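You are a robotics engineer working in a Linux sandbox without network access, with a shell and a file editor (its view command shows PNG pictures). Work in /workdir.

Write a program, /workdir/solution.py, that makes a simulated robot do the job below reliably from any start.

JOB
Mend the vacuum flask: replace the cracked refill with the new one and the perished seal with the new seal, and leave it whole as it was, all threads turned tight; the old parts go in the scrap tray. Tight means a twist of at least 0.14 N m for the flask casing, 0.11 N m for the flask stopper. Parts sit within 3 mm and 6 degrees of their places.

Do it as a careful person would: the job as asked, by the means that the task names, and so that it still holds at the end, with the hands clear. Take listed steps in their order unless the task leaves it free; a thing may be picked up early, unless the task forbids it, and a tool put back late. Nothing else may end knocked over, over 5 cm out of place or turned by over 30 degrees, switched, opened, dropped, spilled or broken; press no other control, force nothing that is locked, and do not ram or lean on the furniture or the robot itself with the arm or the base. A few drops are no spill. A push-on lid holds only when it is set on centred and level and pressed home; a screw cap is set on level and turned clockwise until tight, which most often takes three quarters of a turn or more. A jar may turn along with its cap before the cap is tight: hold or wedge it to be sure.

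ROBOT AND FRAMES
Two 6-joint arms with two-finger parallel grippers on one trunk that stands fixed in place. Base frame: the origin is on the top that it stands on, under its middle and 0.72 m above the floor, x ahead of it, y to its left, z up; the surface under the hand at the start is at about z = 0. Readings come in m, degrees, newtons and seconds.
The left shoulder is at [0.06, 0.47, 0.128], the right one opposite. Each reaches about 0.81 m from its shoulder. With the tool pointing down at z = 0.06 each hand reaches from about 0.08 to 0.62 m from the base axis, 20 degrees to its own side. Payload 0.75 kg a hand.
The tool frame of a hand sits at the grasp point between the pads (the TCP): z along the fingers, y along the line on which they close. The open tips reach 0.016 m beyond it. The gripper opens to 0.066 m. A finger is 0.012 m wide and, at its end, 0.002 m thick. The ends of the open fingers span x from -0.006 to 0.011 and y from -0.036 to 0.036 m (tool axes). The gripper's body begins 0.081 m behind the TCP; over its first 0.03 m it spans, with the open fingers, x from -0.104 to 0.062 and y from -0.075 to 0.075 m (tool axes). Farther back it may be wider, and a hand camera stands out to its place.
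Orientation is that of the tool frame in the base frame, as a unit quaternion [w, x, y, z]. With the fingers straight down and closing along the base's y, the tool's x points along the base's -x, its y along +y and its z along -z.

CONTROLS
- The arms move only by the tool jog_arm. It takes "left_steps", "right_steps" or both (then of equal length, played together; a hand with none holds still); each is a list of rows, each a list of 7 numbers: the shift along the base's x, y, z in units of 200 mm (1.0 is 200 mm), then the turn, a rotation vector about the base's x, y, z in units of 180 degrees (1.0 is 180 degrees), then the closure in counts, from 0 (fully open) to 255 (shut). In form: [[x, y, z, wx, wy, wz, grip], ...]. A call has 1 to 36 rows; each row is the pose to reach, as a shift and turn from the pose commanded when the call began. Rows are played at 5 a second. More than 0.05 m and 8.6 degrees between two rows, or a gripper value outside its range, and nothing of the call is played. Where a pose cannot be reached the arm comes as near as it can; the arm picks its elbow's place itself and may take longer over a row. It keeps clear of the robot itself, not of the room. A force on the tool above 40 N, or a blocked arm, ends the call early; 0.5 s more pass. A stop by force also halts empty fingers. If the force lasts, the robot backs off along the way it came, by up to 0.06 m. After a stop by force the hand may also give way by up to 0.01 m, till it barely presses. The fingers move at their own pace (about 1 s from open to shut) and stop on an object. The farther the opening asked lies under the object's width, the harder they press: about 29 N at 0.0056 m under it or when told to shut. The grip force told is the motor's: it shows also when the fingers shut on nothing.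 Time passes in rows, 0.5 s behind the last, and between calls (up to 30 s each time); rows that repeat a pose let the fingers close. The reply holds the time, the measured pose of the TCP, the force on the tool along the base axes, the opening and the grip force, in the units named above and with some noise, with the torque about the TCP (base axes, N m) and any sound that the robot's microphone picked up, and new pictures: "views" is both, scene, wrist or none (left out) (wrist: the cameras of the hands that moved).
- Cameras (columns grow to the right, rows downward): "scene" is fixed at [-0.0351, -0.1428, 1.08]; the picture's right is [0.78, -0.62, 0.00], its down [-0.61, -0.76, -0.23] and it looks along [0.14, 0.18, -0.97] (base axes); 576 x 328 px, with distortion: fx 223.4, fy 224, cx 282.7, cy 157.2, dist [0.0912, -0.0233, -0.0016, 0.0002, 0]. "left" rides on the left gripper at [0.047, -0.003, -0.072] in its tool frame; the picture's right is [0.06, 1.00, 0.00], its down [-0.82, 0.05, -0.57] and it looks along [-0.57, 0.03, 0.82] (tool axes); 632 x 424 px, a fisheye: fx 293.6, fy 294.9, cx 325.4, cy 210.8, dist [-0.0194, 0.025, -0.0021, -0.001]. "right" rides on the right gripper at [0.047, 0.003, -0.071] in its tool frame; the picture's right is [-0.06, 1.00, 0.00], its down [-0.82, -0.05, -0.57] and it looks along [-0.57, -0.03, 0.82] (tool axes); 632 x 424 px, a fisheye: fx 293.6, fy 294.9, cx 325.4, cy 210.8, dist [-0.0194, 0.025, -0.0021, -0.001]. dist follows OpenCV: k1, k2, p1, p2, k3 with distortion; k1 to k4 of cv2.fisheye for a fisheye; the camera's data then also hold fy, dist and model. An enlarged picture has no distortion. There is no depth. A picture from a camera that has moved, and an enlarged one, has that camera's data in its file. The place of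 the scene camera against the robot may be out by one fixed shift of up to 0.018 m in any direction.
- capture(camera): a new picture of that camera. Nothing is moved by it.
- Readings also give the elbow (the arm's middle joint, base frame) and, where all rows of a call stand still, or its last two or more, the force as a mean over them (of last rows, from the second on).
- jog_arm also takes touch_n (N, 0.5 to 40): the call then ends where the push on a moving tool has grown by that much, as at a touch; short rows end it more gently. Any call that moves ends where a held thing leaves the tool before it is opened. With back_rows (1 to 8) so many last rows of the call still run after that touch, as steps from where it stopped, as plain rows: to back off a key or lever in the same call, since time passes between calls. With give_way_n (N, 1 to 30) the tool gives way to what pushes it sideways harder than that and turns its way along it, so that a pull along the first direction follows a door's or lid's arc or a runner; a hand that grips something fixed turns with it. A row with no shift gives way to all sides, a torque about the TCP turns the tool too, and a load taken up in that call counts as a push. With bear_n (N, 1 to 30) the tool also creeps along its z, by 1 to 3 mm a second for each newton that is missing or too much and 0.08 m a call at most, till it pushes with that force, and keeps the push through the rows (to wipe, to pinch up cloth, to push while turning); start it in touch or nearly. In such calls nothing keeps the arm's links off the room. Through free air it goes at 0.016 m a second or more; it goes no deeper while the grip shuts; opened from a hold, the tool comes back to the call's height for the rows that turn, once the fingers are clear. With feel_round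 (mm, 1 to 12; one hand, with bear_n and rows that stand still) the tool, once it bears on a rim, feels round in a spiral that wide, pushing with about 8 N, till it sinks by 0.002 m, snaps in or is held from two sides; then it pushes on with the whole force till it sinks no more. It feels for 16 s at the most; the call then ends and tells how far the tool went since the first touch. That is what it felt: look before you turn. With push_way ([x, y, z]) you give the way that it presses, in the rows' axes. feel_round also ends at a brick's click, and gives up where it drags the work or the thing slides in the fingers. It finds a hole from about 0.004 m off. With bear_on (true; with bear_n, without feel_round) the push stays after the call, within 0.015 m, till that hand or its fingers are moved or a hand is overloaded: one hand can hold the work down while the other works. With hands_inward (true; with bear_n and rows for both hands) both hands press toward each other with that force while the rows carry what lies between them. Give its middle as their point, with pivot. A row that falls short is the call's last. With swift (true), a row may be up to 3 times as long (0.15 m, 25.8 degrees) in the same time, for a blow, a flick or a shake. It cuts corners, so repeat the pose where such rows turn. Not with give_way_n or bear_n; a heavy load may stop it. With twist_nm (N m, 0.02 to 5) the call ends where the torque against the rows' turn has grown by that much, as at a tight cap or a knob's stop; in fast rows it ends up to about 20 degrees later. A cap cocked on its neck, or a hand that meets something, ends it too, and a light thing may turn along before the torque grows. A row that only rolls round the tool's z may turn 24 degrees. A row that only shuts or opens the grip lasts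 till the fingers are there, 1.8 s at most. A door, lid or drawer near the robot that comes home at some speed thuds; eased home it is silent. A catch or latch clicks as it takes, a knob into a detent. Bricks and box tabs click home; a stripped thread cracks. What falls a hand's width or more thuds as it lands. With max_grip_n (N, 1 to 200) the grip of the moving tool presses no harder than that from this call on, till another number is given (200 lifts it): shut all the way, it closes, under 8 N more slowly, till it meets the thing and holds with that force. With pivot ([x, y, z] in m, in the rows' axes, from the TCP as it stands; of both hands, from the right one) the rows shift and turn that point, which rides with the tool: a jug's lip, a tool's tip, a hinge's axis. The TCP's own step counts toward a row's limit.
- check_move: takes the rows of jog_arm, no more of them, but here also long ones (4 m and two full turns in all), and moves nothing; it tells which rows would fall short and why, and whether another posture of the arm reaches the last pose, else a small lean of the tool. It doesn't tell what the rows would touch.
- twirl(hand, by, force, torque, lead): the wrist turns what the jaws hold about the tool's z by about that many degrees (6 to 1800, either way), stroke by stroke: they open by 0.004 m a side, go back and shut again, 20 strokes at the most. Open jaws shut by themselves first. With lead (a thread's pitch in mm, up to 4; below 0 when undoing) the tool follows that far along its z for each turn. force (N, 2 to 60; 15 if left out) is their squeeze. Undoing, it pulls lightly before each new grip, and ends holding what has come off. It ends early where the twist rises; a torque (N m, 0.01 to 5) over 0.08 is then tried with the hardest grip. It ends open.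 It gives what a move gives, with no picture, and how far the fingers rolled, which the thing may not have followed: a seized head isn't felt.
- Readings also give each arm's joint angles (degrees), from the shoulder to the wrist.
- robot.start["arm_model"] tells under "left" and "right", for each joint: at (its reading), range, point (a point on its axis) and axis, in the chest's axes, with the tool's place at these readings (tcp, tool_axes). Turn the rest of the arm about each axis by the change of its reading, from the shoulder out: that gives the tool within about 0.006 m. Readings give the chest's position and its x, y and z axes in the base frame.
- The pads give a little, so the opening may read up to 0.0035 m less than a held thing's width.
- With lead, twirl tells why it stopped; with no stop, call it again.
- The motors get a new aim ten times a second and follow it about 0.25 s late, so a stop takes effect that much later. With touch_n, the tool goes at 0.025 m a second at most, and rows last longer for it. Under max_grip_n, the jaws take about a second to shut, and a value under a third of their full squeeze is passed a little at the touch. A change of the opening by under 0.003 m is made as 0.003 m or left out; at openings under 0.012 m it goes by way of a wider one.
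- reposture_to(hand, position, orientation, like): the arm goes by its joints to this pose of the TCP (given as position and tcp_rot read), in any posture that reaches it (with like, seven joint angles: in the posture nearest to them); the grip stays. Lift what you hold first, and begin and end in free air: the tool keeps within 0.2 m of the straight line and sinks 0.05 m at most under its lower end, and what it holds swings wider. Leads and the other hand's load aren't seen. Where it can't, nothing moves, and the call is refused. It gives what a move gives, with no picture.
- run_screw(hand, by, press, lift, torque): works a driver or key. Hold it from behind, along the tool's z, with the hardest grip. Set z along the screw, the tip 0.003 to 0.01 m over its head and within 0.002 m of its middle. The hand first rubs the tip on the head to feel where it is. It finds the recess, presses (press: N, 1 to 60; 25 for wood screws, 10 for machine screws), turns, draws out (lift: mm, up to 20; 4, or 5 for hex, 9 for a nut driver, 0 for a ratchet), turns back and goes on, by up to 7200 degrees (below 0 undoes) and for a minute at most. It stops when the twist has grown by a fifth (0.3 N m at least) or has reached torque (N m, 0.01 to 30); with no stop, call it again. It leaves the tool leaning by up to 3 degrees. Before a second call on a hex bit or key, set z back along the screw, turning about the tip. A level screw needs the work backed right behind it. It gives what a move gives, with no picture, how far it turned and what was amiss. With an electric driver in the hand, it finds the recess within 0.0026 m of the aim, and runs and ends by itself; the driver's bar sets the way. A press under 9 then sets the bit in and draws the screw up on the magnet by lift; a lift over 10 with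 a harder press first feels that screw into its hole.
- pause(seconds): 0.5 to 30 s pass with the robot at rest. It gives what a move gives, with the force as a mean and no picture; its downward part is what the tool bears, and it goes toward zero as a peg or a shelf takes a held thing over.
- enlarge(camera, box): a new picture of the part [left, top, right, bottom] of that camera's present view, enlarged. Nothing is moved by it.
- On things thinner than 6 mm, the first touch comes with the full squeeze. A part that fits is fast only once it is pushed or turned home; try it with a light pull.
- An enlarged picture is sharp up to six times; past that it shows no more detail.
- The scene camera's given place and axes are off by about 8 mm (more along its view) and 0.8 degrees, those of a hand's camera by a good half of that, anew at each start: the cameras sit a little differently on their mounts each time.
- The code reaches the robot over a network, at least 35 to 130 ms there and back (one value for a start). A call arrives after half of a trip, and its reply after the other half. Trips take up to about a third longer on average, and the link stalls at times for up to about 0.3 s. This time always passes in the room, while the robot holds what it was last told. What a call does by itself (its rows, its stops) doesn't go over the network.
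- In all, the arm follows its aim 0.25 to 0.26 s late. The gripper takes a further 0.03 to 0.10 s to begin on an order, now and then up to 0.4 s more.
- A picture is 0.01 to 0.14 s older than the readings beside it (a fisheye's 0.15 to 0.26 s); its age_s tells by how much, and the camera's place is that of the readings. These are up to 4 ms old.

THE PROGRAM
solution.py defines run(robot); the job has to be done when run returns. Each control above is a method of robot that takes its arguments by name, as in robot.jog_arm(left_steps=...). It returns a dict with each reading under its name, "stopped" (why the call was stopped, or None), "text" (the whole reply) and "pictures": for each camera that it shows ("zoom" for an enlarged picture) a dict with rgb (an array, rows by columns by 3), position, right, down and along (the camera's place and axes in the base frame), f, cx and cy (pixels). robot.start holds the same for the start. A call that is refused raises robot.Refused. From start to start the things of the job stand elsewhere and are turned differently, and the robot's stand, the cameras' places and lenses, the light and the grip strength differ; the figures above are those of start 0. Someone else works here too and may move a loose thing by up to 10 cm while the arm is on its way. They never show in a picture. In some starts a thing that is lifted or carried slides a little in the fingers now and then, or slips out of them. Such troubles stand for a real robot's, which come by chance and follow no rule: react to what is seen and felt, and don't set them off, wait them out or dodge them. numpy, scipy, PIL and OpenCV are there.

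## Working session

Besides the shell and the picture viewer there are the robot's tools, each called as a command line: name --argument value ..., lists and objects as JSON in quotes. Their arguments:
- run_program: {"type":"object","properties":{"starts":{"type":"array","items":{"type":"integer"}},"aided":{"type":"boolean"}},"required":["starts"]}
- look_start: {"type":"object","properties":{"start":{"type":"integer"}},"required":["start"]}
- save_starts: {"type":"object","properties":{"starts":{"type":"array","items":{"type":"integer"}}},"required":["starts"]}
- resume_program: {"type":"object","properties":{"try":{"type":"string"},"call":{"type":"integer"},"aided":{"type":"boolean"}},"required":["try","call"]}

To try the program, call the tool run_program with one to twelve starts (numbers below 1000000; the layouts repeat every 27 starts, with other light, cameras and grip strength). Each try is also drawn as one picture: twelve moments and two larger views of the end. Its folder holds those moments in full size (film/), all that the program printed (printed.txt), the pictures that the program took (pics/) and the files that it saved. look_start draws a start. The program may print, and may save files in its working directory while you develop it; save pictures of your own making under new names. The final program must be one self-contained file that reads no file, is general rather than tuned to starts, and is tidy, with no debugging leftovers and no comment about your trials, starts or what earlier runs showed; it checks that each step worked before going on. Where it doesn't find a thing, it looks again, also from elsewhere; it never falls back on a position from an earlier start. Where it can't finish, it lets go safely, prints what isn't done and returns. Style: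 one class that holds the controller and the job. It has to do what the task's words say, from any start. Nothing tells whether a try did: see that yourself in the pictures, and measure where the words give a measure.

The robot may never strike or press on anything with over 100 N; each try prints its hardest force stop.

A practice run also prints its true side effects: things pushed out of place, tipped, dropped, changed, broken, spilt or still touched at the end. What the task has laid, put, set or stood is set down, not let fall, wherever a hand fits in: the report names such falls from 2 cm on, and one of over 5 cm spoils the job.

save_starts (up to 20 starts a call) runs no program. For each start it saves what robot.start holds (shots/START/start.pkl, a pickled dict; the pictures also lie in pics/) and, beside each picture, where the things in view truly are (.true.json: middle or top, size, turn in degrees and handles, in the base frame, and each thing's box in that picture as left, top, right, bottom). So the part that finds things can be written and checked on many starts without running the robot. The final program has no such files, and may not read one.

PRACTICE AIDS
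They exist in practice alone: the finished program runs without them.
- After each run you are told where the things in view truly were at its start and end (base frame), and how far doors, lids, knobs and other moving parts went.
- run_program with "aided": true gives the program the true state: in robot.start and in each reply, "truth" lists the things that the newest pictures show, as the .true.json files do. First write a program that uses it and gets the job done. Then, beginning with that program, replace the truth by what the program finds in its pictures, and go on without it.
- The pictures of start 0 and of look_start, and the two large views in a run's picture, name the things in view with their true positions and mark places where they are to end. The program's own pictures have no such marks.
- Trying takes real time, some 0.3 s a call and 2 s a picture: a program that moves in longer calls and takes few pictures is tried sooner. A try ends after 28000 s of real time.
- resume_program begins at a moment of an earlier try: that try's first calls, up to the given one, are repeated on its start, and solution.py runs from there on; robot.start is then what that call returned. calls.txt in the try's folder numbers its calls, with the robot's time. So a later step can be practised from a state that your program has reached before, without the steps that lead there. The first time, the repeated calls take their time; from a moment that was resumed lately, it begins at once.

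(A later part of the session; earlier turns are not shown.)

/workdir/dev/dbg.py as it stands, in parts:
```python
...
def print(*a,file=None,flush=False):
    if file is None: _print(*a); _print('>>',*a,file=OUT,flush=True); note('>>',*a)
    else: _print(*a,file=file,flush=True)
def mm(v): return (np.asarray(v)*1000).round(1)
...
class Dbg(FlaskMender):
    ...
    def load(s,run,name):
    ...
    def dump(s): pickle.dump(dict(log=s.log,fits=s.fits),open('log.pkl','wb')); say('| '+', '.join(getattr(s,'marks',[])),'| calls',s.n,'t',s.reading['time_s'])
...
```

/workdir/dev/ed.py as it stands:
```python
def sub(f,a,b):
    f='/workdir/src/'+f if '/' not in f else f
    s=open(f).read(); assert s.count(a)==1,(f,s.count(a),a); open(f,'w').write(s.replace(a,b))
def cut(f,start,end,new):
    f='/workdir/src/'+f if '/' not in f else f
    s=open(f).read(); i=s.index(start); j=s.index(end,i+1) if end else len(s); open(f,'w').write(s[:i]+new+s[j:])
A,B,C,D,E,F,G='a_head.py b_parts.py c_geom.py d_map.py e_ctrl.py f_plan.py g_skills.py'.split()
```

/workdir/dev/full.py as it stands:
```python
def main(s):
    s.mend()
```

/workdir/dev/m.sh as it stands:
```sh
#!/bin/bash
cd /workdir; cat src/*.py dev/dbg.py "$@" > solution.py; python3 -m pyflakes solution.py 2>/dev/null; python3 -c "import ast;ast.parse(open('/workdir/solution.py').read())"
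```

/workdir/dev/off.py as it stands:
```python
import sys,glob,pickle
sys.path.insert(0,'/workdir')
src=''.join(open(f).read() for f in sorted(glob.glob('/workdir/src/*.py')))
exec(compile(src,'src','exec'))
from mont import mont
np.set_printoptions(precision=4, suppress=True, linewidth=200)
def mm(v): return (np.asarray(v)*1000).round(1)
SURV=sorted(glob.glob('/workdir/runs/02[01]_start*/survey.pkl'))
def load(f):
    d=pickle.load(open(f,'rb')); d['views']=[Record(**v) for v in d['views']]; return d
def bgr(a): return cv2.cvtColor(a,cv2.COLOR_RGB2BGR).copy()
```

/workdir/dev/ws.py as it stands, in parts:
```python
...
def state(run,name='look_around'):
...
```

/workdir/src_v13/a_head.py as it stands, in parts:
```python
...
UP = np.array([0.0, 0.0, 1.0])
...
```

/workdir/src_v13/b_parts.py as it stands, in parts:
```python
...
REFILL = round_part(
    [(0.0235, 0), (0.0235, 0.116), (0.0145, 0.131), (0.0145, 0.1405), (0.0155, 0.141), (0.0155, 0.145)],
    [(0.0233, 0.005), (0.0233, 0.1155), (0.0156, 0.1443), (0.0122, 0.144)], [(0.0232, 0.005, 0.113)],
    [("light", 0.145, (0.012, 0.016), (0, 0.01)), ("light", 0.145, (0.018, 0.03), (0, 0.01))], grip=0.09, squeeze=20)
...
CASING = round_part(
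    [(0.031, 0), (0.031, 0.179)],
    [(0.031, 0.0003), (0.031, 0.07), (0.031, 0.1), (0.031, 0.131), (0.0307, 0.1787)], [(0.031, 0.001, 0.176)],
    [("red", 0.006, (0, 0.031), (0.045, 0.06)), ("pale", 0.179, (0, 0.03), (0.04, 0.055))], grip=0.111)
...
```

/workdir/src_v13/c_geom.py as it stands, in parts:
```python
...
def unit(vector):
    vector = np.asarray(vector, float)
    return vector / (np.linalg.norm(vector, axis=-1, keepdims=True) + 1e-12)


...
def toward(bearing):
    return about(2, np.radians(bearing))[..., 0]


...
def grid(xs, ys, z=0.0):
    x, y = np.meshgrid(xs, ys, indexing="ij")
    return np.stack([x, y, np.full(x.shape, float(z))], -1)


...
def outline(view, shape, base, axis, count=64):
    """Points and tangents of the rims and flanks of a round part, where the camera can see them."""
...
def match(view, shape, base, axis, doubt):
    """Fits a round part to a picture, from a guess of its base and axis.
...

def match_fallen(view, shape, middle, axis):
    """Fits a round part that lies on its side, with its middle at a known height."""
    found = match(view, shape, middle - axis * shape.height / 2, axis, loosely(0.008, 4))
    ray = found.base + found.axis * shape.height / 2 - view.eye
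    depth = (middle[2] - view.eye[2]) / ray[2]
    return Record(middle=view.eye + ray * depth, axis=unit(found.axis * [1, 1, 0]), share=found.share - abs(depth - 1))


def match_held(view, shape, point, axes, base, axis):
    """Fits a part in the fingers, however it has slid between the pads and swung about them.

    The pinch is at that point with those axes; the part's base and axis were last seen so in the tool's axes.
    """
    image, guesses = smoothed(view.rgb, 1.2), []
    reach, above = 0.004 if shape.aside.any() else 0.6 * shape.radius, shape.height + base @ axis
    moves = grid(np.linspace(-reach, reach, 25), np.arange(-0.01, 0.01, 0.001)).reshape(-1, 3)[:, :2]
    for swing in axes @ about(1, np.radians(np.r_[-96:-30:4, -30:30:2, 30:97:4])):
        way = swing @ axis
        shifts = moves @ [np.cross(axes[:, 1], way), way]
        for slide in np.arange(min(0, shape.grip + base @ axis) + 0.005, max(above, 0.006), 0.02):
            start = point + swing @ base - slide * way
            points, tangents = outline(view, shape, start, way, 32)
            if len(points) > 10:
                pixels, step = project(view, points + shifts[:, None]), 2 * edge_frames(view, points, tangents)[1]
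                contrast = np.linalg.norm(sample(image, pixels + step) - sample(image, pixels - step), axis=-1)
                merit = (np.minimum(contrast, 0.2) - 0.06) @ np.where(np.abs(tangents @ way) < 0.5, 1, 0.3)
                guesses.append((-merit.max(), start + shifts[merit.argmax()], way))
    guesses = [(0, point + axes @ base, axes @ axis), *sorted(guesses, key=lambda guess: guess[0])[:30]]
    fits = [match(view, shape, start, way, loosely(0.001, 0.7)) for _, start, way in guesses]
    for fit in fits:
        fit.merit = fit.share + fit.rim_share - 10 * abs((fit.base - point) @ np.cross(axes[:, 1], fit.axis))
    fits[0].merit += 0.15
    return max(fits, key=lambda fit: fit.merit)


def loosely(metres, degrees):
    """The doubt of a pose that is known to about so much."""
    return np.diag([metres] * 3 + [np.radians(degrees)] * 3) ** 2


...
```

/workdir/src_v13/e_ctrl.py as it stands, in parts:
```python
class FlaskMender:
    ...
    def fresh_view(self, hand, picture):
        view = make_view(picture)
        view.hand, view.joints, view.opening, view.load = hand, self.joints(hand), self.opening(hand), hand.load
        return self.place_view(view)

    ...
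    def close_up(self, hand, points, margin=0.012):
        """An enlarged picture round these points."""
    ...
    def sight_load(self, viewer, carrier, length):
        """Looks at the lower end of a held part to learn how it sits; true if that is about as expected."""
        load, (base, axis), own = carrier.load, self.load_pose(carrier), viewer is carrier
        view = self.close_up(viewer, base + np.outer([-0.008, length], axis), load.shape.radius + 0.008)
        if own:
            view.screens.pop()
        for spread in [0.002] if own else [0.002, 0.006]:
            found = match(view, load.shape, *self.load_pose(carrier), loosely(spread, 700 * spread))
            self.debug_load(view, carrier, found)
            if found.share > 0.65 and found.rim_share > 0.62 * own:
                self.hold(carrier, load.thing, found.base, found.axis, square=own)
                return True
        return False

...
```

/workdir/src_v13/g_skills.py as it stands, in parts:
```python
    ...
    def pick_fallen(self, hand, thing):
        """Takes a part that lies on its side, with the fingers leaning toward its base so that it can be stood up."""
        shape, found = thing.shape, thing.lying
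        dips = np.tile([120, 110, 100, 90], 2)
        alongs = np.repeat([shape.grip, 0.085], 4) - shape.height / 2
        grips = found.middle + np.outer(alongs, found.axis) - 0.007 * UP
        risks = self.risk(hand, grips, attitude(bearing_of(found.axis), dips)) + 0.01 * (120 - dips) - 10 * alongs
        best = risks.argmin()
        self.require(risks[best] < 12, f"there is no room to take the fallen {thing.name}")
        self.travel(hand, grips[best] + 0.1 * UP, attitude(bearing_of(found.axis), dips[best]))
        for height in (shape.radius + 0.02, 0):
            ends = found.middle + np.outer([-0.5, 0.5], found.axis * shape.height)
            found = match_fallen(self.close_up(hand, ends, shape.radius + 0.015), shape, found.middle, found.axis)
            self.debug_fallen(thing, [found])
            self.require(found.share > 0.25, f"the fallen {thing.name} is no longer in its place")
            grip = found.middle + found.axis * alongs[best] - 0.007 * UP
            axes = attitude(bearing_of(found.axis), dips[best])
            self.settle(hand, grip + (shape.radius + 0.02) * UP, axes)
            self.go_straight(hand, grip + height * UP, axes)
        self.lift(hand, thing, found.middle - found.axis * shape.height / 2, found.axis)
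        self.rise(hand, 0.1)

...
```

View /workdir/v/a.png

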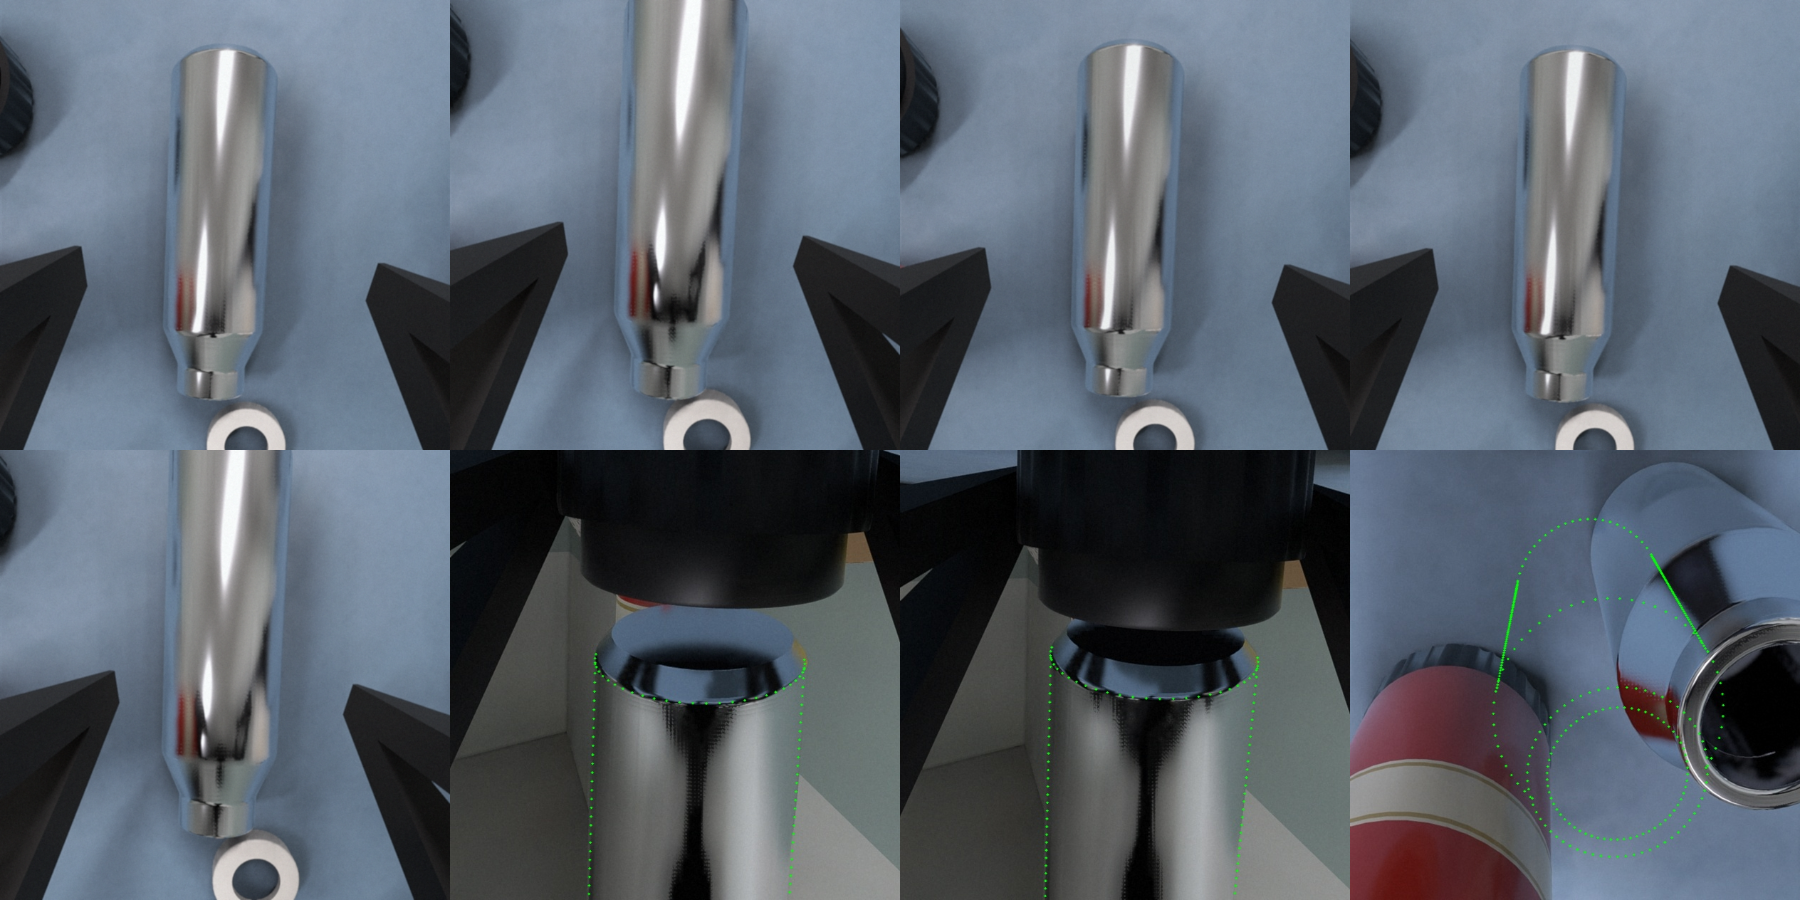

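```bash
cd /workdir; grep -l "fallen \[(" runs/*/out.txt | while read f; do d=$(dirname $f); echo $d $(ls $d/pics 2>/dev/null | wc -l) $(ls $d/log.pkl 2>/dev/null) $(grep -c "fallen \[(" $f); done; sed -n '/^def make_view/,/^def outline/p' src/c_geom.py; cat runs/093_start483/pics/605_zoom.json; grep -n "enlarge" runs/093_start483/calls.txt | tail -6
```

```text
runs/049_start11 0 runs/049_start11/log.pkl 1
runs/051_start11 0 runs/051_start11/log.pkl 5
runs/052_start11 0 runs/052_start11/log.pkl 2
runs/058_start22 0 10
runs/070_start420 0 runs/070_start420/log.pkl 3
runs/074_start435 0 runs/074_start435/log.pkl 3
runs/079_start460 0 3
runs/081_start458 0 runs/081_start458/log.pkl 3
runs/093_start483 212 runs/093_start483/log.pkl 8
def make_view(picture):
    """A picture with its lens; the camera's place and axes are filled in by whoever knows them."""
    return Record(rgb=picture["rgb"], focal=np.array([picture["f"], picture.get("fy", picture["f"])]),
                  centre=np.array([picture["cx"], picture["cy"]]),
                  fisheye=picture["dist"] if picture.get("model") == "fisheye" else None,
                  eye=None, axes=None, screens=[])


def project(view, points):
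    local = (points - view.eye) @ view.axes
    if view.fisheye is None:
        return local[..., :2] / np.maximum(local[..., 2:], 1e-4) * view.focal + view.centre
    off_axis = np.linalg.norm(local[..., :2], axis=-1, keepdims=True) + 1e-12
    angle = np.arctan2(off_axis, local[..., 2:])
    bent = angle * np.polyval([*view.fisheye[3::-1], 1], np.minimum(angle, 1.5) ** 2)
    return local[..., :2] / off_axis * bent * view.focal + view.centre


def in_sight(view, points):
    """Which points lie in the picture and are not behind the hand's own fingers."""
    pixels, rays = project(view, points), points - view.eye
    seen = ((pixels > 3) & (pixels < np.array(view.rgb.shape[1::-1]) - 4)).all(-1)
    seen &= unit(rays) @ view.axes[:, 2] > 0.5
    for faces in view.screens:
        rate = rays @ faces[:, :3].T + 1e-12
        crossing = -(faces[:, :3] @ view.eye + faces[:, 3]) / rate
        seen &= np.where(rate < 0, crossing, 0).max(-1) > np.where(rate > 0, crossing, 1).min(-1).clip(max=1)
    return seen


def sample(image, pixels):
    pixels = pixels.astype(np.float32)
    return cv2.remap(image, pixels[..., 0], pixels[..., 1], cv2.INTER_LINEAR, borderMode=cv2.BORDER_REPLICATE)


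def smoothed(rgb, blur):
    return cv2.GaussianBlur(np.sqrt(rgb.astype(np.float32) / 255), (0, 0), blur)


def edge_frames(view, points, tangents):
    """The pixels of points on edges, with the directions across and along the edges."""
    pixels = project(view, points)
    along = unit(project(view, points + 1e-4 * tangents) - pixels)
    return pixels, along[:, ::-1] * [-1, 1], along


def nearest_edges(image, pixels, normals, along, reach):
    """The way along each normal to the likeliest edge, and that edge's contrast."""
    steps = np.arange(-reach - 1, reach + 1.01, 0.5)
    line = pixels[:, None] + steps[:, None] * normals[:, None]
    profile = sum(sample(image, line + k * along[:, None]) for k in range(-2, 3)) / 5
    slope, steps = np.linalg.norm(profile[:, 4:] - profile[:, :-4], axis=-1), steps[2:-2]
    before, here, after = slope[:, :-2], slope[:, 1:-1], slope[:, 2:]
    merit = np.minimum(here, 0.12 + 0.1 * here) * np.exp(-0.5 * (steps[1:-1] / (0.7 * reach)) ** 2)
    merit *= (here >= before) & (here > after)
    best = np.arange(len(pixels)), merit.argmax(1)
    shift = 0.5 * (before - after)[best] / np.minimum((before - 2 * here + after)[best], -1e-9)
    return steps[1:-1][best[1]] + 0.5 * np.clip(shift, -1, 1), np.where(merit[best] > 0, here[best], 0)


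def outline(view, shape, base, axis, count=64):
{"position": [0.104, 0.144, 0.217], "right": [-0.7337, -0.6789, -0.0295], "down": [-0.6788, 0.7304, 0.0762], "along": [-0.0302, 0.0758, -0.9966], "f": 549.1, "cx": 298.3, "cy": 451.5, "age_s": 0.165}519:519 708.0 s enlarge
557:557 774.2 s enlarge
563:563 779.3 s enlarge
586:586 825.1 s enlarge
607:607 869.0 s enlarge
616:616 876.9 s enlarge
```

```bash
cd /workdir/dev; cat > x52.py <<'EOF'
from ws import *
import json
run='093_start483'; s=state(run,'scrap_old_seal'); del s.joints
d=pickle.load(open(f'/workdir/runs/{run}/log.pkl','rb')); s.reading={}; want={557:605,563:611,586:635,607:657,616:667}; V=[]
for n,c,kw,r in d['log']:
    s.reading.update(r)
    if n in want:
        p=json.load(open(f'/workdir/runs/{run}/pics/{want[n]}_zoom.json')); p['rgb']=cv2.cvtColor(cv2.imread(f'/workdir/runs/{run}/pics/{want[n]}_zoom.png'),cv2.COLOR_BGR2RGB)
        v=s.fresh_view(s.hands[0],p); t=[t for t in s.reading['truth'] if t['name']=='new refill'][0]; v.hand=None; V.append((n,v,np.array(t['centre']),toward(131)))
for f in d['fits']:
    if f['name']=='over' and f['n']>540: V.append((f['n'],Record(**f['view']),np.array(f['truth']['new refill']['centre']),toward(131)))
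pickle.dump(V,open('/workdir/runs/fallen483.pkl','wb')); print(len(V))
EOF
python3 x52.py; cat > x53.py <<'EOF'
from ws import *
V=pickle.load(open('/workdir/runs/fallen483.pkl','rb'))
def mf(view,shape,middle,axis,sz,st):
    doubt=np.diag([0.008,0.008,sz,np.radians(st),np.radians(st),np.radians(4)])**2
    found = match(view, shape, middle - axis * shape.height / 2, axis, doubt)
    ray = found.base + found.axis * shape.height / 2 - view.eye
    depth = (middle[2] - view.eye[2]) / ray[2]
    return Record(middle=view.eye + ray * depth, axis=unit(found.axis * [1, 1, 0]), share=found.share - abs(depth - 1),rim=found.rim_share)
for sz,st in ((0.008,4),(0.003,1.5),(0.0015,0.7)):
    print(sz,st)
    for n,v,c,a in V[:8]:
        rng=np.random.default_rng(1); out=[]
        for k in range(6):
            f=mf(v,REFILL,c+rng.normal(size=3)*[.004,.004,0],toward(131+rng.normal()*2),sz,st); e=f.middle-c
            out.append('%.2f %.2f (%3.0f %3.0f)'%(f.share,f.rim,1000*e@a,1000*e@np.cross(UP,a)))
        print(n,*out,sep=' | ')
EOF
python3 x53.py
```

```text
14
0.008 4
557 | 0.16 0.27 ( 11   0) | 0.55 0.45 (  5   4) | 0.55 0.44 (  5   4) | 0.29 0.25 (  7   6) | 0.55 0.44 (  5   4) | 0.32 0.21 (  8   0)
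563 | 0.29 0.19 (  9  -1) | 0.15 0.34 (  8   2) | 0.12 0.31 (  6   2) | 0.13 0.32 (  6   2) | 0.14 0.34 ( 15   2) | 0.18 0.34 ( 16   1)
586 | 0.18 0.30 ( 11   0) | 0.37 0.31 (  0   0) | 0.38 0.24 ( 11   1) | 0.75 0.58 (  1   3) | 0.12 0.15 (  9   1) | 0.30 0.18 (  9   1)
607 | 0.31 0.21 (  9   1) | 0.52 0.34 (  5   4) | 0.55 0.42 (  5   4) | 0.75 0.59 (  1   3) | 0.75 0.59 (  1   3) | 0.15 0.22 ( 12   1)
616 | 0.06 0.12 ( 21   2) | 0.32 0.27 (  9  -1) | 0.16 0.35 ( 18   2) | 0.26 0.14 ( 14  -1) | 0.34 0.29 (  8  -1) | 0.05 0.13 ( 21   2)
548 | 0.57 0.49 ( -2  -7) | 0.55 0.49 ( -2  -7) | 0.58 0.48 ( -1  12) | 0.58 0.49 ( -1  12) | 0.55 0.47 ( -2  -7) | 0.59 0.49 ( -1  12)
551 | 0.71 0.60 (  0   0) | 0.72 0.60 (  0  -0) | 0.72 0.60 (  1  -0) | 0.71 0.58 (  1  -0) | 0.71 0.58 (  1  -0) | 0.72 0.60 (  1  -0)
554 | 0.82 0.80 ( -1   3) | 0.82 0.80 ( -1   3) | 0.82 0.80 ( -1   3) | 0.82 0.80 ( -1   3) | 0.82 0.80 ( -1   3) | 0.82 0.80 ( -1   3)
0.003 1.5
557 | 0.76 0.61 (  1   3) | 0.76 0.61 (  1   3) | 0.77 0.62 (  1   3) | 0.77 0.63 (  1   3) | 0.78 0.64 (  1   3) | 0.23 0.27 (  3  19)
563 | 0.21 0.23 (  1  -7) | 0.72 0.49 (  1   1) | 0.73 0.52 (  1   1) | 0.19 0.18 (  3  22) | 0.25 0.27 ( -0  21) | 0.18 0.23 (  1  18)
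586 | 0.76 0.60 (  1   3) | 0.76 0.60 (  1   3) | 0.75 0.58 (  1   3) | 0.76 0.60 (  2   3) | 0.52 0.39 (  5   5) | 0.75 0.59 (  1   3)
607 | 0.75 0.59 (  1   3) | 0.75 0.59 (  1   3) | 0.76 0.61 (  2   3) | 0.75 0.58 (  1   3) | 0.74 0.56 (  1   3) | 0.75 0.58 (  1   3)
616 | 0.69 0.41 (  1   1) | 0.56 0.15 (  5   1) | 0.23 0.27 (  2  20) | 0.19 0.24 ( -1  21) | 0.68 0.40 (  1   1) | 0.19 0.25 ( -1  21)
548 | 0.60 0.52 ( -1  -7) | 0.57 0.51 ( -2  -7) | 0.58 0.49 ( -2  -7) | 0.59 0.55 ( -1  12) | 0.59 0.54 ( -2  -7) | 0.59 0.49 ( -1  -7)
551 | 0.73 0.63 ( -1   0) | 0.71 0.63 ( -1   0) | 0.73 0.63 ( -1   0) | 0.73 0.64 ( -1   0) | 0.72 0.64 ( -1   0) | 0.74 0.63 ( -1   0)
554 | 0.83 0.83 ( -1   3) | 0.82 0.81 ( -1   3) | 0.82 0.81 ( -1   3) | 0.82 0.80 ( -1   3) | 0.83 0.83 ( -1   3) | 0.83 0.82 ( -1   3)
0.0015 0.7
557 | 0.73 0.59 (  2   3) | 0.76 0.61 (  1   3) | 0.76 0.61 (  1   3) | 0.69 0.48 (  2   3) | 0.77 0.64 (  1   3) | 0.74 0.57 (  1   3)
563 | 0.21 0.22 (  0  -8) | 0.19 0.22 ( -0  19) | 0.23 0.22 (  2  22) | 0.23 0.24 ( -1  21) | 0.24 0.22 (  2  23) | 0.25 0.29 ( -0  20)
586 | 0.76 0.61 (  2   3) | 0.76 0.60 (  1   3) | 0.74 0.55 (  2   3) | 0.77 0.61 (  1   3) | 0.76 0.61 (  2   3) | 0.76 0.59 (  1   3)
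607 | 0.72 0.52 (  1   3) | 0.69 0.46 (  2   3) | 0.76 0.60 (  1   3) | 0.70 0.47 (  1   3) | 0.74 0.57 (  1   3) | 0.24 0.25 (  3  19)
616 | 0.22 0.25 ( -1  -8) | 0.69 0.41 (  1   1) | 0.20 0.21 (  1  20) | 0.28 0.37 (  1  18) | 0.27 0.37 (  1  18) | 0.28 0.37 (  1  18)
548 | 0.60 0.49 ( -1  -7) | 0.61 0.52 ( -1  -7) | 0.53 0.51 ( -1  11) | 0.52 0.49 ( -1  11) | 0.55 0.49 ( -1  11) | 0.52 0.52 ( -1  11)
551 | 0.68 0.67 ( -2   1) | 0.68 0.66 ( -2   1) | 0.68 0.68 ( -2   1) | 0.67 0.66 ( -2   1) | 0.67 0.66 ( -2   1) | 0.68 0.67 ( -2   1)
554 | 0.83 0.83 ( -1   3) | 0.84 0.84 ( -1   3) | 0.84 0.84 ( -1   3) | 0.83 0.83 ( -1   3) | 0.84 0.84 ( -1   3) | 0.83 0.83 ( -1   3)
```

```bash
cd /workdir/dev; cat > x54.py <<'EOF'
from ws import *
import os
if not os.path.exists('/workdir/runs/loadviews.pkl'):
    D=[]
    for r in sorted(glob.glob('/workdir/runs/09[23]_start*')):
        if not os.path.exists(r+'/state_pull_old_seal.pkl'): continue
        s=state(os.path.basename(r))
        D+=[(r[-3:],f) for f in pickle.load(open(r+'/log.pkl','rb'))['fits'] if f['name'] in('loadREFILL','loadCASING') and f['view']['hand']==s.holder.side and f['view']['opening']>0.055]
    pickle.dump(D,open('/workdir/runs/loadviews.pkl','wb'))
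D=pickle.load(open('/workdir/runs/loadviews.pkl','rb')); rng=np.random.default_rng(0)
for name,shape in (('loadREFILL',REFILL),('loadCASING',CASING)):
    good=[];bad=[]
    for run,f in D:
        if f['name']!=name: continue
        v=Record(**f['view']); g=match(v,shape,f['place'],UP,loosely(0.002,1.4)); good.append((round(g.share,2),round(g.rim_share,2)))
        for k in range(4):
            h=match(v,shape,g.base+rng.normal(size=3)*0.006,UP,loosely(0.002,1.4)); e=h.base-g.base
            if np.hypot(*e[:2])>0.002: bad.append((round(h.share,2),round(h.rim_share,2),*mm(e).round()))
    print(name,len(good),'good',np.array(sorted(good)[:10]).tolist(),'\n bad',len(bad),np.array(sorted(bad)[::-1][:14]).tolist())
EOF
python3 x54.py
```

```text
loadREFILL 48 good [[0.6, 0.67], [0.66, 0.73], [0.66, 0.73], [0.67, 0.73], [0.67, 0.73], [0.69, 0.83], [0.74, 0.63], [0.77, 0.93], [0.79, 0.9], [0.8, 0.63]] 
 bad 63 [[0.94, 0.87, -1.0, 2.0, -2.0], [0.94, 0.87, -1.0, 2.0, -2.0], [0.86, 0.9, 2.0, 4.0, -3.0], [0.78, 0.7, 4.0, -5.0, 4.0], [0.77, 0.73, 0.0, 6.0, -2.0], [0.76, 0.63, 2.0, -2.0, 2.0], [0.76, 0.63, 2.0, -2.0, 2.0], [0.76, 0.6, 4.0, -4.0, 4.0], [0.71, 0.8, 1.0, -8.0, 5.0], [0.71, 0.7, 0.0, -4.0, 2.0], [0.71, 0.69, 10.0, -10.0, 8.0], [0.71, 0.67, 4.0, -6.0, 4.0], [0.71, 0.43, -2.0, -3.0, 7.0], [0.7, 0.73, 0.0, -4.0, 1.0]]
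loadCASING 74 good [[0.74, 0.58], [0.8, 0.76], [0.81, 0.69], [0.82, 0.67], [0.83, 0.7], [0.84, 0.72], [0.85, 0.72], [0.85, 0.91], [0.86, 0.71], [0.86, 0.87]] 
 bad 61 [[0.97, 1.0, -2.0, -3.0, -2.0], [0.8, 0.7, 2.0, 2.0, 1.0], [0.74, 0.59, 2.0, 3.0, 2.0], [0.72, 0.54, -1.0, 3.0, 2.0], [0.71, 0.47, 2.0, 2.0, 0.0], [0.69, 0.59, -1.0, 3.0, 2.0], [0.69, 0.42, 2.0, -1.0, 6.0], [0.68, 0.31, -2.0, 3.0, -4.0], [0.66, 0.62, -2.0, -3.0, 0.0], [0.66, 0.5, 3.0, -3.0, -6.0], [0.65, 0.7, 3.0, 4.0, 1.0], [0.65, 0.66, 6.0, -6.0, 3.0], [0.65, 0.4, -10.0, 14.0, -5.0], [0.64, 0.43, -2.0, 6.0, -3.0]]
```

```bash
cd /workdir; cat > /tmp/e.py <<'EOF'
from ed import *
sub(E,'''        for spread in [0.002] if own else [0.002, 0.006]:''','''        for spread, least in [(0.002, 0.65), (0.006, 0.65), (0.002, 0.55)][:1 if own else 3]:''')
sub(E,'''            if found.share > 0.65 and found.rim_share > 0.62 * own:''','''            if found.share > least and found.rim_share > 0.62 * own:''')
cut(C,'def match_fallen(','def match_held(','''def match_fallen(view, shape, middle, axis, spread=0.008):
    """Fits a round part that lies on its side, with its middle at a known height."""
    found = match(view, shape, middle - axis * shape.height / 2, axis, loosely(spread, 500 * spread))
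    ray = found.base + found.axis * shape.height / 2 - view.eye
    depth = (middle[2] - view.eye[2]) / ray[2]
    return Record(middle=view.eye + ray * depth, axis=unit(found.axis * [1, 1, 0]), share=found.share - abs(depth - 1))


def match_fallen_closely(view, shape, middle, axis):
    """The best of many fits to a close picture, where what a part mirrors may stand out more than its outline."""
    shifts = grid([-0.006, 0, 0.006], np.linspace(-0.009, 0.009, 7)).reshape(-1, 3) @ [axis, np.cross(UP, axis), UP]
    fits = [match_fallen(view, shape, middle + shift, axis, 0.002) for shift in shifts]
    return max(match_fallen(view, shape, middle, axis), *fits, key=lambda fit: fit.share)


''')
sub(G,'''            found = match_fallen(self.close_up(hand, ends, shape.radius + 0.015), shape, found.middle, found.axis)
''','''            view = self.close_up(hand, ends, shape.radius + 0.015)
            found = match_fallen_closely(view, shape, found.middle, found.axis)
''')
EOF
cd dev; python3 -c "exec(open('/tmp/e.py').read())"; cat > x53.py <<'EOF'
from ws import *
import time
V=pickle.load(open('/workdir/runs/fallen483.pkl','rb')); t=time.time()
for n,v,c,a in V[:5]:
    rng=np.random.default_rng(1); out=[]
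    for k in range(6):
        f=match_fallen_closely(v,REFILL,c+rng.normal(size=3)*[.005,.005,0],toward(131+rng.normal()*2)); e=f.middle-c
        out.append('%.2f (%3.0f %3.0f)'%(f.share,1000*e@a,1000*e@np.cross(UP,a)))
    print(n,*out,sep=' | ')
print((time.time()-t)/30)
EOF
python3 x53.py; grep -B1 -A14 "^   peak flask" ../runs/093_start488/more.txt | grep "peak new refill" | head; grep -A8 "Looking for the new refill" ../runs/093_start488/more.txt | cut -c1-120
```

```text
557 | 0.76 (  1   3) | 0.78 (  1   3) | 0.77 (  1   3) | 0.77 (  1   3) | 0.78 (  1   3) | 0.77 (  1   3)
563 | 0.74 (  1   1) | 0.74 (  1   1) | 0.74 (  1   1) | 0.74 (  1   1) | 0.75 (  1   1) | 0.74 (  1   1)
586 | 0.75 (  1   3) | 0.76 (  1   3) | 0.77 (  2   3) | 0.76 (  1   3) | 0.76 (  1   3) | 0.76 (  2   3)
607 | 0.75 (  1   3) | 0.76 (  1   3) | 0.75 (  1   3) | 0.76 (  1   3) | 0.75 (  1   3) | 0.75 (  1   3)
616 | 0.70 (  1   1) | 0.70 (  1   1) | 0.69 (  1   1) | 0.69 (  1   1) | 0.70 (  1   1) | 0.70 (  1   1)
2.421661615371704
   peak new refill [-155. -110.    0.] 0.2
   peak new refill [-135.     7.5    0. ] 0.2
   peak new refill [25. 85.  0.] 0.18
   peak new refill [125.  192.5   0. ] 0.11
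   peak new refill [ 22.5 205.    0. ] 0.1
   peak new refill [162.5 -60.    0. ] 0.1
>> Looking for the new refill.
   peak new refill [-350. -650.    0.] 0.0
   peak new refill [-2.5 97.5  0. ] 0.12
   peak new refill [ 45. -60.   0.] 0.08
   peak new refill [102.5 -47.5   0. ] 0.07
   peak new refill [62.5 52.5  0. ] 0.06
   peak new refill [ 65. 165.   0.] 0.05
   peak new refill [ 52.5 215.    0. ] 0.04
   [59] fit l REFILL 0.86 off [-2.4  0.6  1.4] tilt [ 0.5 -0.8]
```

```bash
cd /workdir; awk 'length>120' src/*.py; cp -r src src_v14; dev/m.sh dev/full.py
```

```text
(no output)
```

run_program --starts '[483,491,492,493,494,495,496,497,498,499,500,501]' --aided true

```text
start 483: the program ran to its end; ended at 312 s after 226 calls; force stops 0; side effects: none; picture: runs/094_start483/film.png
truly, at the start (base frame, m): flask foot middle [0.119, 0.019, 0.018], turned 73.0 degrees; new refill middle [0.2, 0.045, 0.073], turned 100.0 degrees; new seal middle [0.039, 0.2, 0.006], turned 68.0 degrees; flask casing middle [0.119, 0.019, 0.103], turned 73.0 degrees; flask cup middle [0.119, 0.019, 0.179], turned 73.0 degrees; scrap tray top [0.139, -0.221, 0.004], turned 127.0 degrees; scrap tray middle [0.139, -0.221, 0.015], turned 127.0 degrees
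truly, at the end (base frame, m): flask foot middle [0.259, 0.163, 0.018], turned 131.0 degrees; new refill middle [0.2, 0.045, 0.073], turned 100.0 degrees; new seal middle [0.039, 0.2, 0.006], turned 68.0 degrees; flask casing middle [0.259, 0.163, 0.103], turned 141.0 degrees; flask cup middle [0.259, 0.163, 0.179], turned 153.0 degrees; scrap tray top [0.139, -0.221, 0.004], turned 127.0 degrees; scrap tray middle [0.139, -0.221, 0.015], turned 127.0 degrees
unscrew_casing: a hand has lost the flask
unscrew_casing: a hand has lost the flask
unscrew_casing: a hand has lost the flask
unscrew_casing: the casing is no longer in its place
Not done: unscrew_casing, park_casing, pull_old_seal, scrap_old_refill, scrap_old_seal, fit_new_refill, fit_new_seal, put_casing_on, tighten_casing, finish

start 491: the program ran to its end; ended at 1006 s after 778 calls; force stops 0; side effects: none; picture: runs/094_start491/film.png
truly, at the start (base frame, m): flask foot middle [0.074, -0.225, 0.018], turned -75.0 degrees; new refill middle [0.187, -0.148, 0.073], turned 171.0 degrees; new seal middle [0.048, -0.095, 0.006], turned 92.0 degrees; flask casing middle [0.074, -0.225, 0.103], turned -75.0 degrees; flask cup middle [0.074, -0.225, 0.179], turned -75.0 degrees; scrap tray top [0.072, 0.266, 0.004], turned -84.0 degrees; leaflet middle [0.331, 0.335, 0.133], turned -91.0 degrees; carton of flask cups middle [0.54, -0.5, 0.045], turned -85.0 degrees; mug middle [0.55, -0.27, 0.048], turned 110.0 degrees; scrap tray middle [0.072, 0.266, 0.015], turned -84.0 degrees
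truly, at the end (base frame, m): flask foot middle [0.321, -0.114, 0.018], turned -110.0 degrees; new refill middle [0.321, -0.114, 0.085], turned -139.0 degrees; new seal middle [0.321, -0.114, 0.155], turned -75.0 degrees; flask casing middle [0.321, -0.114, 0.103], turned -86.0 degrees; flask cup middle [0.321, -0.114, 0.179], turned -86.0 degrees; cracked refill middle [0.077, 0.285, 0.027], turned 112.0 degrees; perished seal middle [0.089, 0.23, 0.01], turned -150.0 degrees; scrap tray top [0.072, 0.266, 0.004], turned -84.0 degrees; leaflet middle [0.331, 0.335, 0.133], turned -91.0 degrees; scrap tray middle [0.072, 0.266, 0.015], turned -84.0 degrees
Looking for the scrap tray.
The casing is tight at 0.34 N m.
The flask is mended.

start 492: the program ran to its end; ended at 1096 s after 880 calls; force stops 1, the hardest at 45 N; side effects: none; picture: runs/094_start492/film.png
truly, at the start (base frame, m): flask foot middle [0.261, -0.201, 0.018], turned -80.0 degrees; new refill middle [0.036, -0.119, 0.073], turned 7.0 degrees; new seal middle [0.146, -0.128, 0.006], turned 79.0 degrees; flask casing middle [0.261, -0.201, 0.103], turned -80.0 degrees; flask cup middle [0.261, -0.201, 0.179], turned -80.0 degrees; scrap tray top [0.052, 0.253, 0.004], turned -110.0 degrees; leaflet middle [0.371, 0.253, 0.133], turned -105.0 degrees; mug middle [0.5, -0.32, 0.048], turned 110.0 degrees
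truly, at the end (base frame, m): flask foot middle [0.258, -0.204, 0.018], turned -84.0 degrees; new refill middle [0.259, -0.203, 0.085], turned 48.0 degrees; new seal middle [0.259, -0.203, 0.155], turned -105.0 degrees; flask casing middle [0.258, -0.204, 0.103], turned -83.0 degrees; flask cup middle [0.258, -0.204, 0.179], turned -83.0 degrees; cracked refill middle [0.063, 0.268, 0.027], turned -108.0 degrees; perished seal middle [0.046, 0.22, 0.01], turned 55.0 degrees; scrap tray top [0.052, 0.253, 0.004], turned -110.0 degrees; leaflet middle [0.371, 0.253, 0.133], turned -105.0 degrees; mug middle [0.5, -0.32, 0.048], turned 110.0 degrees; scrap tray middle [0.052, 0.253, 0.015], turned -110.0 degrees; carton of flask cups middle [0.49, -0.55, 0.045], turned -85.0 degrees
pull_old_seal: stopped in row 1 (right hand): the force on the tool passed its limit at 45 N (the readings are from after the stop); the commanded pose is now the measured one
Looking for the perished seal.
The casing is tight at 0.63 N m.
The flask is mended.

start 493: the program ran to its end; ended at 1108 s after 860 calls; force stops 0; side effects: none; picture: runs/094_start493/film.png
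truly, at the start (base frame, m): flask foot middle [0.181, 0.065, 0.018], turned 70.0 degrees; new refill middle [0.197, 0.186, 0.073], turned 18.0 degrees; new seal middle [0.175, 0.351, 0.006], turned -57.0 degrees; flask casing middle [0.181, 0.065, 0.103], turned 70.0 degrees; flask cup middle [0.181, 0.065, 0.179], turned 70.0 degrees; scrap tray top [0.099, -0.17, 0.004], turned 96.0 degrees
truly, at the end (base frame, m): flask foot middle [0.261, 0.086, 0.018], turned 77.0 degrees; new refill middle [0.261, 0.086, 0.085], turned 0.0 degrees; flask casing middle [0.261, 0.086, 0.103], turned 95.0 degrees; flask cup middle [0.261, 0.086, 0.179], turned 95.0 degrees; cracked refill middle [0.097, -0.15, 0.028], turned -86.0 degrees; perished seal middle [0.097, -0.208, 0.01], turned 71.0 degrees; scrap tray top [0.1, -0.17, 0.004], turned 96.0 degrees; scrap tray middle [0.1, -0.17, 0.015], turned 96.0 degrees
Looking for the scrap tray.
The casing is tight at 0.60 N m.
The flask is mended.

start 494: the program ran to its end; ended at 1144 s after 839 calls; force stops 0; side effects: none; picture: runs/094_start494/film.png
truly, at the start (base frame, m): flask foot middle [0.24, 0.039, 0.018], turned 51.0 degrees; new refill middle [0.152, 0.331, 0.073], turned -174.0 degrees; new seal middle [0.088, 0.202, 0.006], turned -25.0 degrees; flask casing middle [0.24, 0.039, 0.103], turned 51.0 degrees; flask cup middle [0.24, 0.039, 0.179], turned 51.0 degrees; scrap tray top [0.126, -0.156, 0.004], turned 88.0 degrees; scrap tray middle [0.126, -0.156, 0.015], turned 88.0 degrees
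truly, at the end (base frame, m): flask foot middle [0.252, 0.136, 0.018], turned 55.0 degrees; new refill middle [0.251, 0.136, 0.085], turned 155.0 degrees; new seal middle [0.252, 0.136, 0.155], turned -60.0 degrees; flask casing middle [0.252, 0.136, 0.103], turned 100.0 degrees; flask cup middle [0.252, 0.136, 0.179], turned 100.0 degrees; cracked refill middle [0.123, -0.133, 0.028], turned 88.0 degrees; perished seal middle [0.12, -0.192, 0.01], turned -101.0 degrees; scrap tray top [0.126, -0.155, 0.004], turned 88.0 degrees; scrap tray middle [0.126, -0.155, 0.015], turned 88.0 degrees
put_casing_on: stopped in row 6 (left hand): the held thing left the tool; the commanded pose is now the measured one
The casing has left the left hand.
Looking for the casing.
The casing is tight at 0.50 N m.
The flask is mended.

start 495: the program ran to its end; ended at 963 s after 778 calls; force stops 0; side effects: none; picture: runs/094_start495/film.png
truly, at the start (base frame, m): flask foot middle [0.138, -0.079, 0.018], turned -59.0 degrees; new refill middle [0.025, -0.116, 0.073], turned 119.0 degrees; new seal middle [0.237, -0.302, 0.006], turned -56.0 degrees; flask casing middle [0.138, -0.079, 0.103], turned -59.0 degrees; flask cup middle [0.138, -0.079, 0.179], turned -59.0 degrees; scrap tray top [0.11, 0.174, 0.004], turned -100.0 degrees; leaflet middle [0.362, 0.062, 0.133], turned -93.0 degrees; mug middle [0.55, -0.37, 0.048], turned 110.0 degrees
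truly, at the end (base frame, m): flask foot middle [0.142, -0.191, 0.018], turned -63.0 degrees; new refill middle [0.143, -0.191, 0.085], turned 60.0 degrees; new seal middle [0.143, -0.191, 0.156], turned -33.0 degrees; flask casing middle [0.142, -0.191, 0.103], turned -21.0 degrees; flask cup middle [0.142, -0.191, 0.179], turned -21.0 degrees; cracked refill middle [0.119, 0.197, 0.028], turned -98.0 degrees; perished seal middle [0.11, 0.143, 0.01], turned 103.0 degrees; scrap tray top [0.11, 0.174, 0.004], turned -100.0 degrees; scrap tray middle [0.11, 0.174, 0.015], turned -100.0 degrees; mug middle [0.55, -0.37, 0.048], turned 110.0 degrees; leaflet middle [0.362, 0.062, 0.133], turned -93.0 degrees
The casing is tight at 0.54 N m.
The flask is mended.

start 496: the program ran to its end; ended at 1057 s after 862 calls; force stops 0; side effects: none; picture: runs/094_start496/film.png
truly, at the start (base frame, m): flask foot middle [0.103, -0.04, 0.018], turned -86.0 degrees; new refill middle [0.2, -0.203, 0.073], turned -79.0 degrees; new seal middle [0.11, -0.149, 0.006], turned -33.0 degrees; flask casing middle [0.103, -0.04, 0.103], turned -86.0 degrees; flask cup middle [0.103, -0.04, 0.179], turned -86.0 degrees; scrap tray top [0.082, 0.187, 0.004], turned 0.0 degrees; leaflet middle [0.512, 0.258, 0.133], turned -86.0 degrees; scrap tray middle [0.082, 0.187, 0.015], turned 0.0 degrees; mug middle [0.55, -0.17, 0.048], turned 110.0 degrees
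truly, at the end (base frame, m): flask foot middle [0.28, -0.1, 0.018], turned -110.0 degrees; new refill middle [0.281, -0.099, 0.085], turned -22.0 degrees; new seal middle [0.281, -0.099, 0.155], turned -7.0 degrees; flask casing middle [0.28, -0.1, 0.103], turned -85.0 degrees; flask cup middle [0.28, -0.1, 0.179], turned -85.0 degrees; cracked refill middle [0.113, 0.176, 0.028], turned -3.0 degrees; perished seal middle [0.058, 0.183, 0.01], turned -74.0 degrees; scrap tray top [0.083, 0.183, 0.004], turned 0.0 degrees; leaflet middle [0.512, 0.258, 0.133], turned -86.0 degrees; scrap tray middle [0.083, 0.183, 0.015], turned 0.0 degrees; carton of flask cups middle [0.54, -0.4, 0.045], turned -85.0 degrees
The casing is tight at 0.45 N m.
The flask is mended.

start 497: the program ran to its end; ended at 1155 s after 872 calls; force stops 0; side effects: none; picture: runs/094_start497/film.png
truly, at the start (base frame, m): flask foot middle [0.046, -0.279, 0.018], turned -87.0 degrees; new refill middle [0.039, -0.199, 0.073], turned 20.0 degrees; new seal middle [0.138, -0.166, 0.006], turned -5.0 degrees; flask casing middle [0.046, -0.279, 0.103], turned -87.0 degrees; flask cup middle [0.046, -0.279, 0.179], turned -87.0 degrees; scrap tray top [0.05, 0.226, 0.004], turned -67.0 degrees; leaflet middle [0.312, 0.273, 0.133], turned -86.0 degrees; carton of flask cups middle [0.49, -0.45, 0.045], turned -85.0 degrees; mug middle [0.5, -0.22, 0.048], turned 110.0 degrees
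truly, at the end (base frame, m): flask foot middle [0.329, -0.143, 0.018], turned -137.0 degrees; new refill middle [0.329, -0.143, 0.085], turned 68.0 degrees; new seal middle [0.329, -0.143, 0.155], turned -51.0 degrees; flask casing middle [0.329, -0.143, 0.103], turned -111.0 degrees; flask cup middle [0.329, -0.143, 0.179], turned -111.0 degrees; cracked refill middle [0.052, 0.242, 0.028], turned -66.0 degrees; perished seal middle [0.075, 0.197, 0.01], turned -157.0 degrees; scrap tray top [0.051, 0.225, 0.004], turned -67.0 degrees; leaflet middle [0.312, 0.273, 0.133], turned -86.0 degrees; carton of flask cups middle [0.49, -0.45, 0.045], turned -85.0 degrees; scrap tray middle [0.051, 0.225, 0.015], turned -67.0 degrees
Looking for the scrap tray.
The casing is tight at 0.57 N m.
The flask is mended.

start 498: the program ran to its end; ended at 1052 s after 810 calls; force stops 0; side effects: none; picture: runs/094_start498/film.png
truly, at the start (base frame, m): flask foot middle [0.184, 0.002, 0.018], turned -108.0 degrees; new refill middle [0.042, -0.175, 0.073], turned 62.0 degrees; new seal middle [0.091, 0.046, 0.006], turned -54.0 degrees; flask casing middle [0.184, 0.002, 0.103], turned -108.0 degrees; flask cup middle [0.184, 0.002, 0.179], turned -108.0 degrees; scrap tray top [0.095, 0.198, 0.004], turned -91.0 degrees; leaflet middle [0.375, 0.255, 0.133], turned -94.0 degrees; scrap tray middle [0.095, 0.198, 0.015], turned -91.0 degrees; carton of flask cups middle [0.54, -0.5, 0.045], turned -85.0 degrees; mug middle [0.55, -0.27, 0.048], turned 110.0 degrees
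truly, at the end (base frame, m): flask foot middle [0.189, -0.096, 0.018], turned -112.0 degrees; new refill middle [0.189, -0.096, 0.085], turned 73.0 degrees; new seal middle [0.189, -0.096, 0.155], turned -132.0 degrees; flask casing middle [0.189, -0.096, 0.103], turned -82.0 degrees; flask cup middle [0.188, -0.096, 0.179], turned -82.0 degrees; cracked refill middle [0.102, 0.223, 0.027], turned 94.0 degrees; perished seal middle [0.1, 0.171, 0.01], turned 52.0 degrees; scrap tray top [0.093, 0.201, 0.004], turned -91.0 degrees; leaflet middle [0.375, 0.255, 0.133], turned -94.0 degrees; scrap tray middle [0.093, 0.201, 0.015], turned -91.0 degrees; carton of flask cups middle [0.54, -0.5, 0.045], turned -85.0 degrees
The casing is tight at 0.49 N m.
The flask is mended.

start 499: the program ran to its end; ended at 931 s after 724 calls; force stops 0; side effects: none; picture: runs/094_start499/film.png
truly, at the start (base frame, m): flask foot middle [0.0, -0.149, 0.018], turned -116.0 degrees; new refill middle [-0.084, -0.269, 0.073], turned 163.0 degrees; new seal middle [0.026, -0.296, 0.006], turned 175.0 degrees; flask casing middle [0.0, -0.149, 0.103], turned -116.0 degrees; flask cup middle [0.0, -0.149, 0.179], turned -116.0 degrees; scrap tray top [0.02, 0.174, 0.004], turned -90.0 degrees; mug middle [0.45, -0.37, 0.048], turned 110.0 degrees; carton of flask cups middle [0.44, -0.6, 0.045], turned -85.0 degrees; leaflet middle [0.315, 0.093, 0.133], turned -98.0 degrees
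truly, at the end (base frame, m): flask foot middle [0.183, -0.277, 0.018], turned -139.0 degrees; new refill middle [0.183, -0.277, 0.085], turned 151.0 degrees; new seal middle [0.183, -0.277, 0.155], turned -148.0 degrees; flask casing middle [0.183, -0.277, 0.103], turned -108.0 degrees; flask cup middle [0.183, -0.277, 0.179], turned -108.0 degrees; cracked refill middle [0.026, 0.152, 0.028], turned -90.0 degrees; perished seal middle [0.026, 0.209, 0.01], turned -104.0 degrees; scrap tray top [0.018, 0.173, 0.004], turned -90.0 degrees; mug middle [0.45, -0.37, 0.048], turned 110.0 degrees; carton of flask cups middle [0.44, -0.6, 0.045], turned -85.0 degrees; leaflet middle [0.315, 0.093, 0.133], turned -98.0 degrees
The casing is tight at 0.50 N m.
The flask is mended.

start 500: the program ran to its end; ended at 1073 s after 838 calls; force stops 0; side effects: none; picture: runs/094_start500/film.png
truly, at the start (base frame, m): flask foot middle [0.117, -0.073, 0.018], turned 136.0 degrees; new refill middle [0.083, 0.262, 0.073], turned -173.0 degrees; new seal middle [0.157, 0.093, 0.006], turned -124.0 degrees; flask casing middle [0.117, -0.073, 0.103], turned 136.0 degrees; flask cup middle [0.117, -0.073, 0.179], turned 136.0 degrees; scrap tray top [-0.001, -0.239, 0.004], turned 102.0 degrees
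truly, at the end (base frame, m): flask foot middle [0.178, 0.203, 0.018], turned 153.0 degrees; new refill middle [0.178, 0.203, 0.085], turned -141.0 degrees; new seal middle [0.178, 0.203, 0.155], turned 151.0 degrees; flask casing middle [0.178, 0.203, 0.103], turned -169.0 degrees; flask cup middle [0.178, 0.203, 0.179], turned -169.0 degrees; cracked refill middle [-0.004, -0.215, 0.028], turned -76.0 degrees; perished seal middle [0.009, -0.273, 0.01], turned 89.0 degrees; scrap tray top [-0.001, -0.24, 0.004], turned 102.0 degrees; scrap tray middle [-0.001, -0.24, 0.015], turned 102.0 degrees
The casing is tight at 0.42 N m.
The flask is mended.

start 501: the program ran to its end; ended at 1117 s after 870 calls; force stops 0; side effects: none; picture: runs/094_start501/film.png
truly, at the start (base frame, m): flask foot middle [0.122, 0.013, 0.018], turned -50.0 degrees; new refill middle [0.24, -0.399, 0.073], turned -93.0 degrees; new seal middle [0.002, -0.289, 0.006], turned -177.0 degrees; flask casing middle [0.122, 0.013, 0.103], turned -50.0 degrees; flask cup middle [0.122, 0.013, 0.179], turned -50.0 degrees; scrap tray top [0.078, 0.221, 0.004], turned -92.0 degrees; mug middle [0.55, -0.37, 0.048], turned 110.0 degrees; carton of flask cups middle [0.54, -0.6, 0.045], turned -85.0 degrees; leaflet middle [0.454, 0.192, 0.133], turned -82.0 degrees; scrap tray middle [0.078, 0.221, 0.015], turned -92.0 degrees
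truly, at the end (base frame, m): flask foot middle [0.19, -0.089, 0.018], turned -63.0 degrees; new refill middle [0.19, -0.089, 0.085], turned -15.0 degrees; new seal middle [0.19, -0.089, 0.155], turned -176.0 degrees; flask casing middle [0.19, -0.089, 0.103], turned -8.0 degrees; flask cup middle [0.19, -0.089, 0.179], turned -8.0 degrees; cracked refill middle [0.077, 0.241, 0.028], turned -88.0 degrees; perished seal middle [0.082, 0.184, 0.01], turned 67.0 degrees; scrap tray top [0.078, 0.221, 0.004], turned -92.0 degrees; leaflet middle [0.454, 0.192, 0.133], turned -82.0 degrees; scrap tray middle [0.078, 0.221, 0.015], turned -92.0 degrees
scrap_old_refill: stopped in row 2 (left hand): the held thing left the tool; the commanded pose is now the measured one
The cracked refill has left the left hand.
Looking for the cracked refill.
Looking for the perished seal.
The casing is tight at 0.59 N m.
The flask is mended.
```

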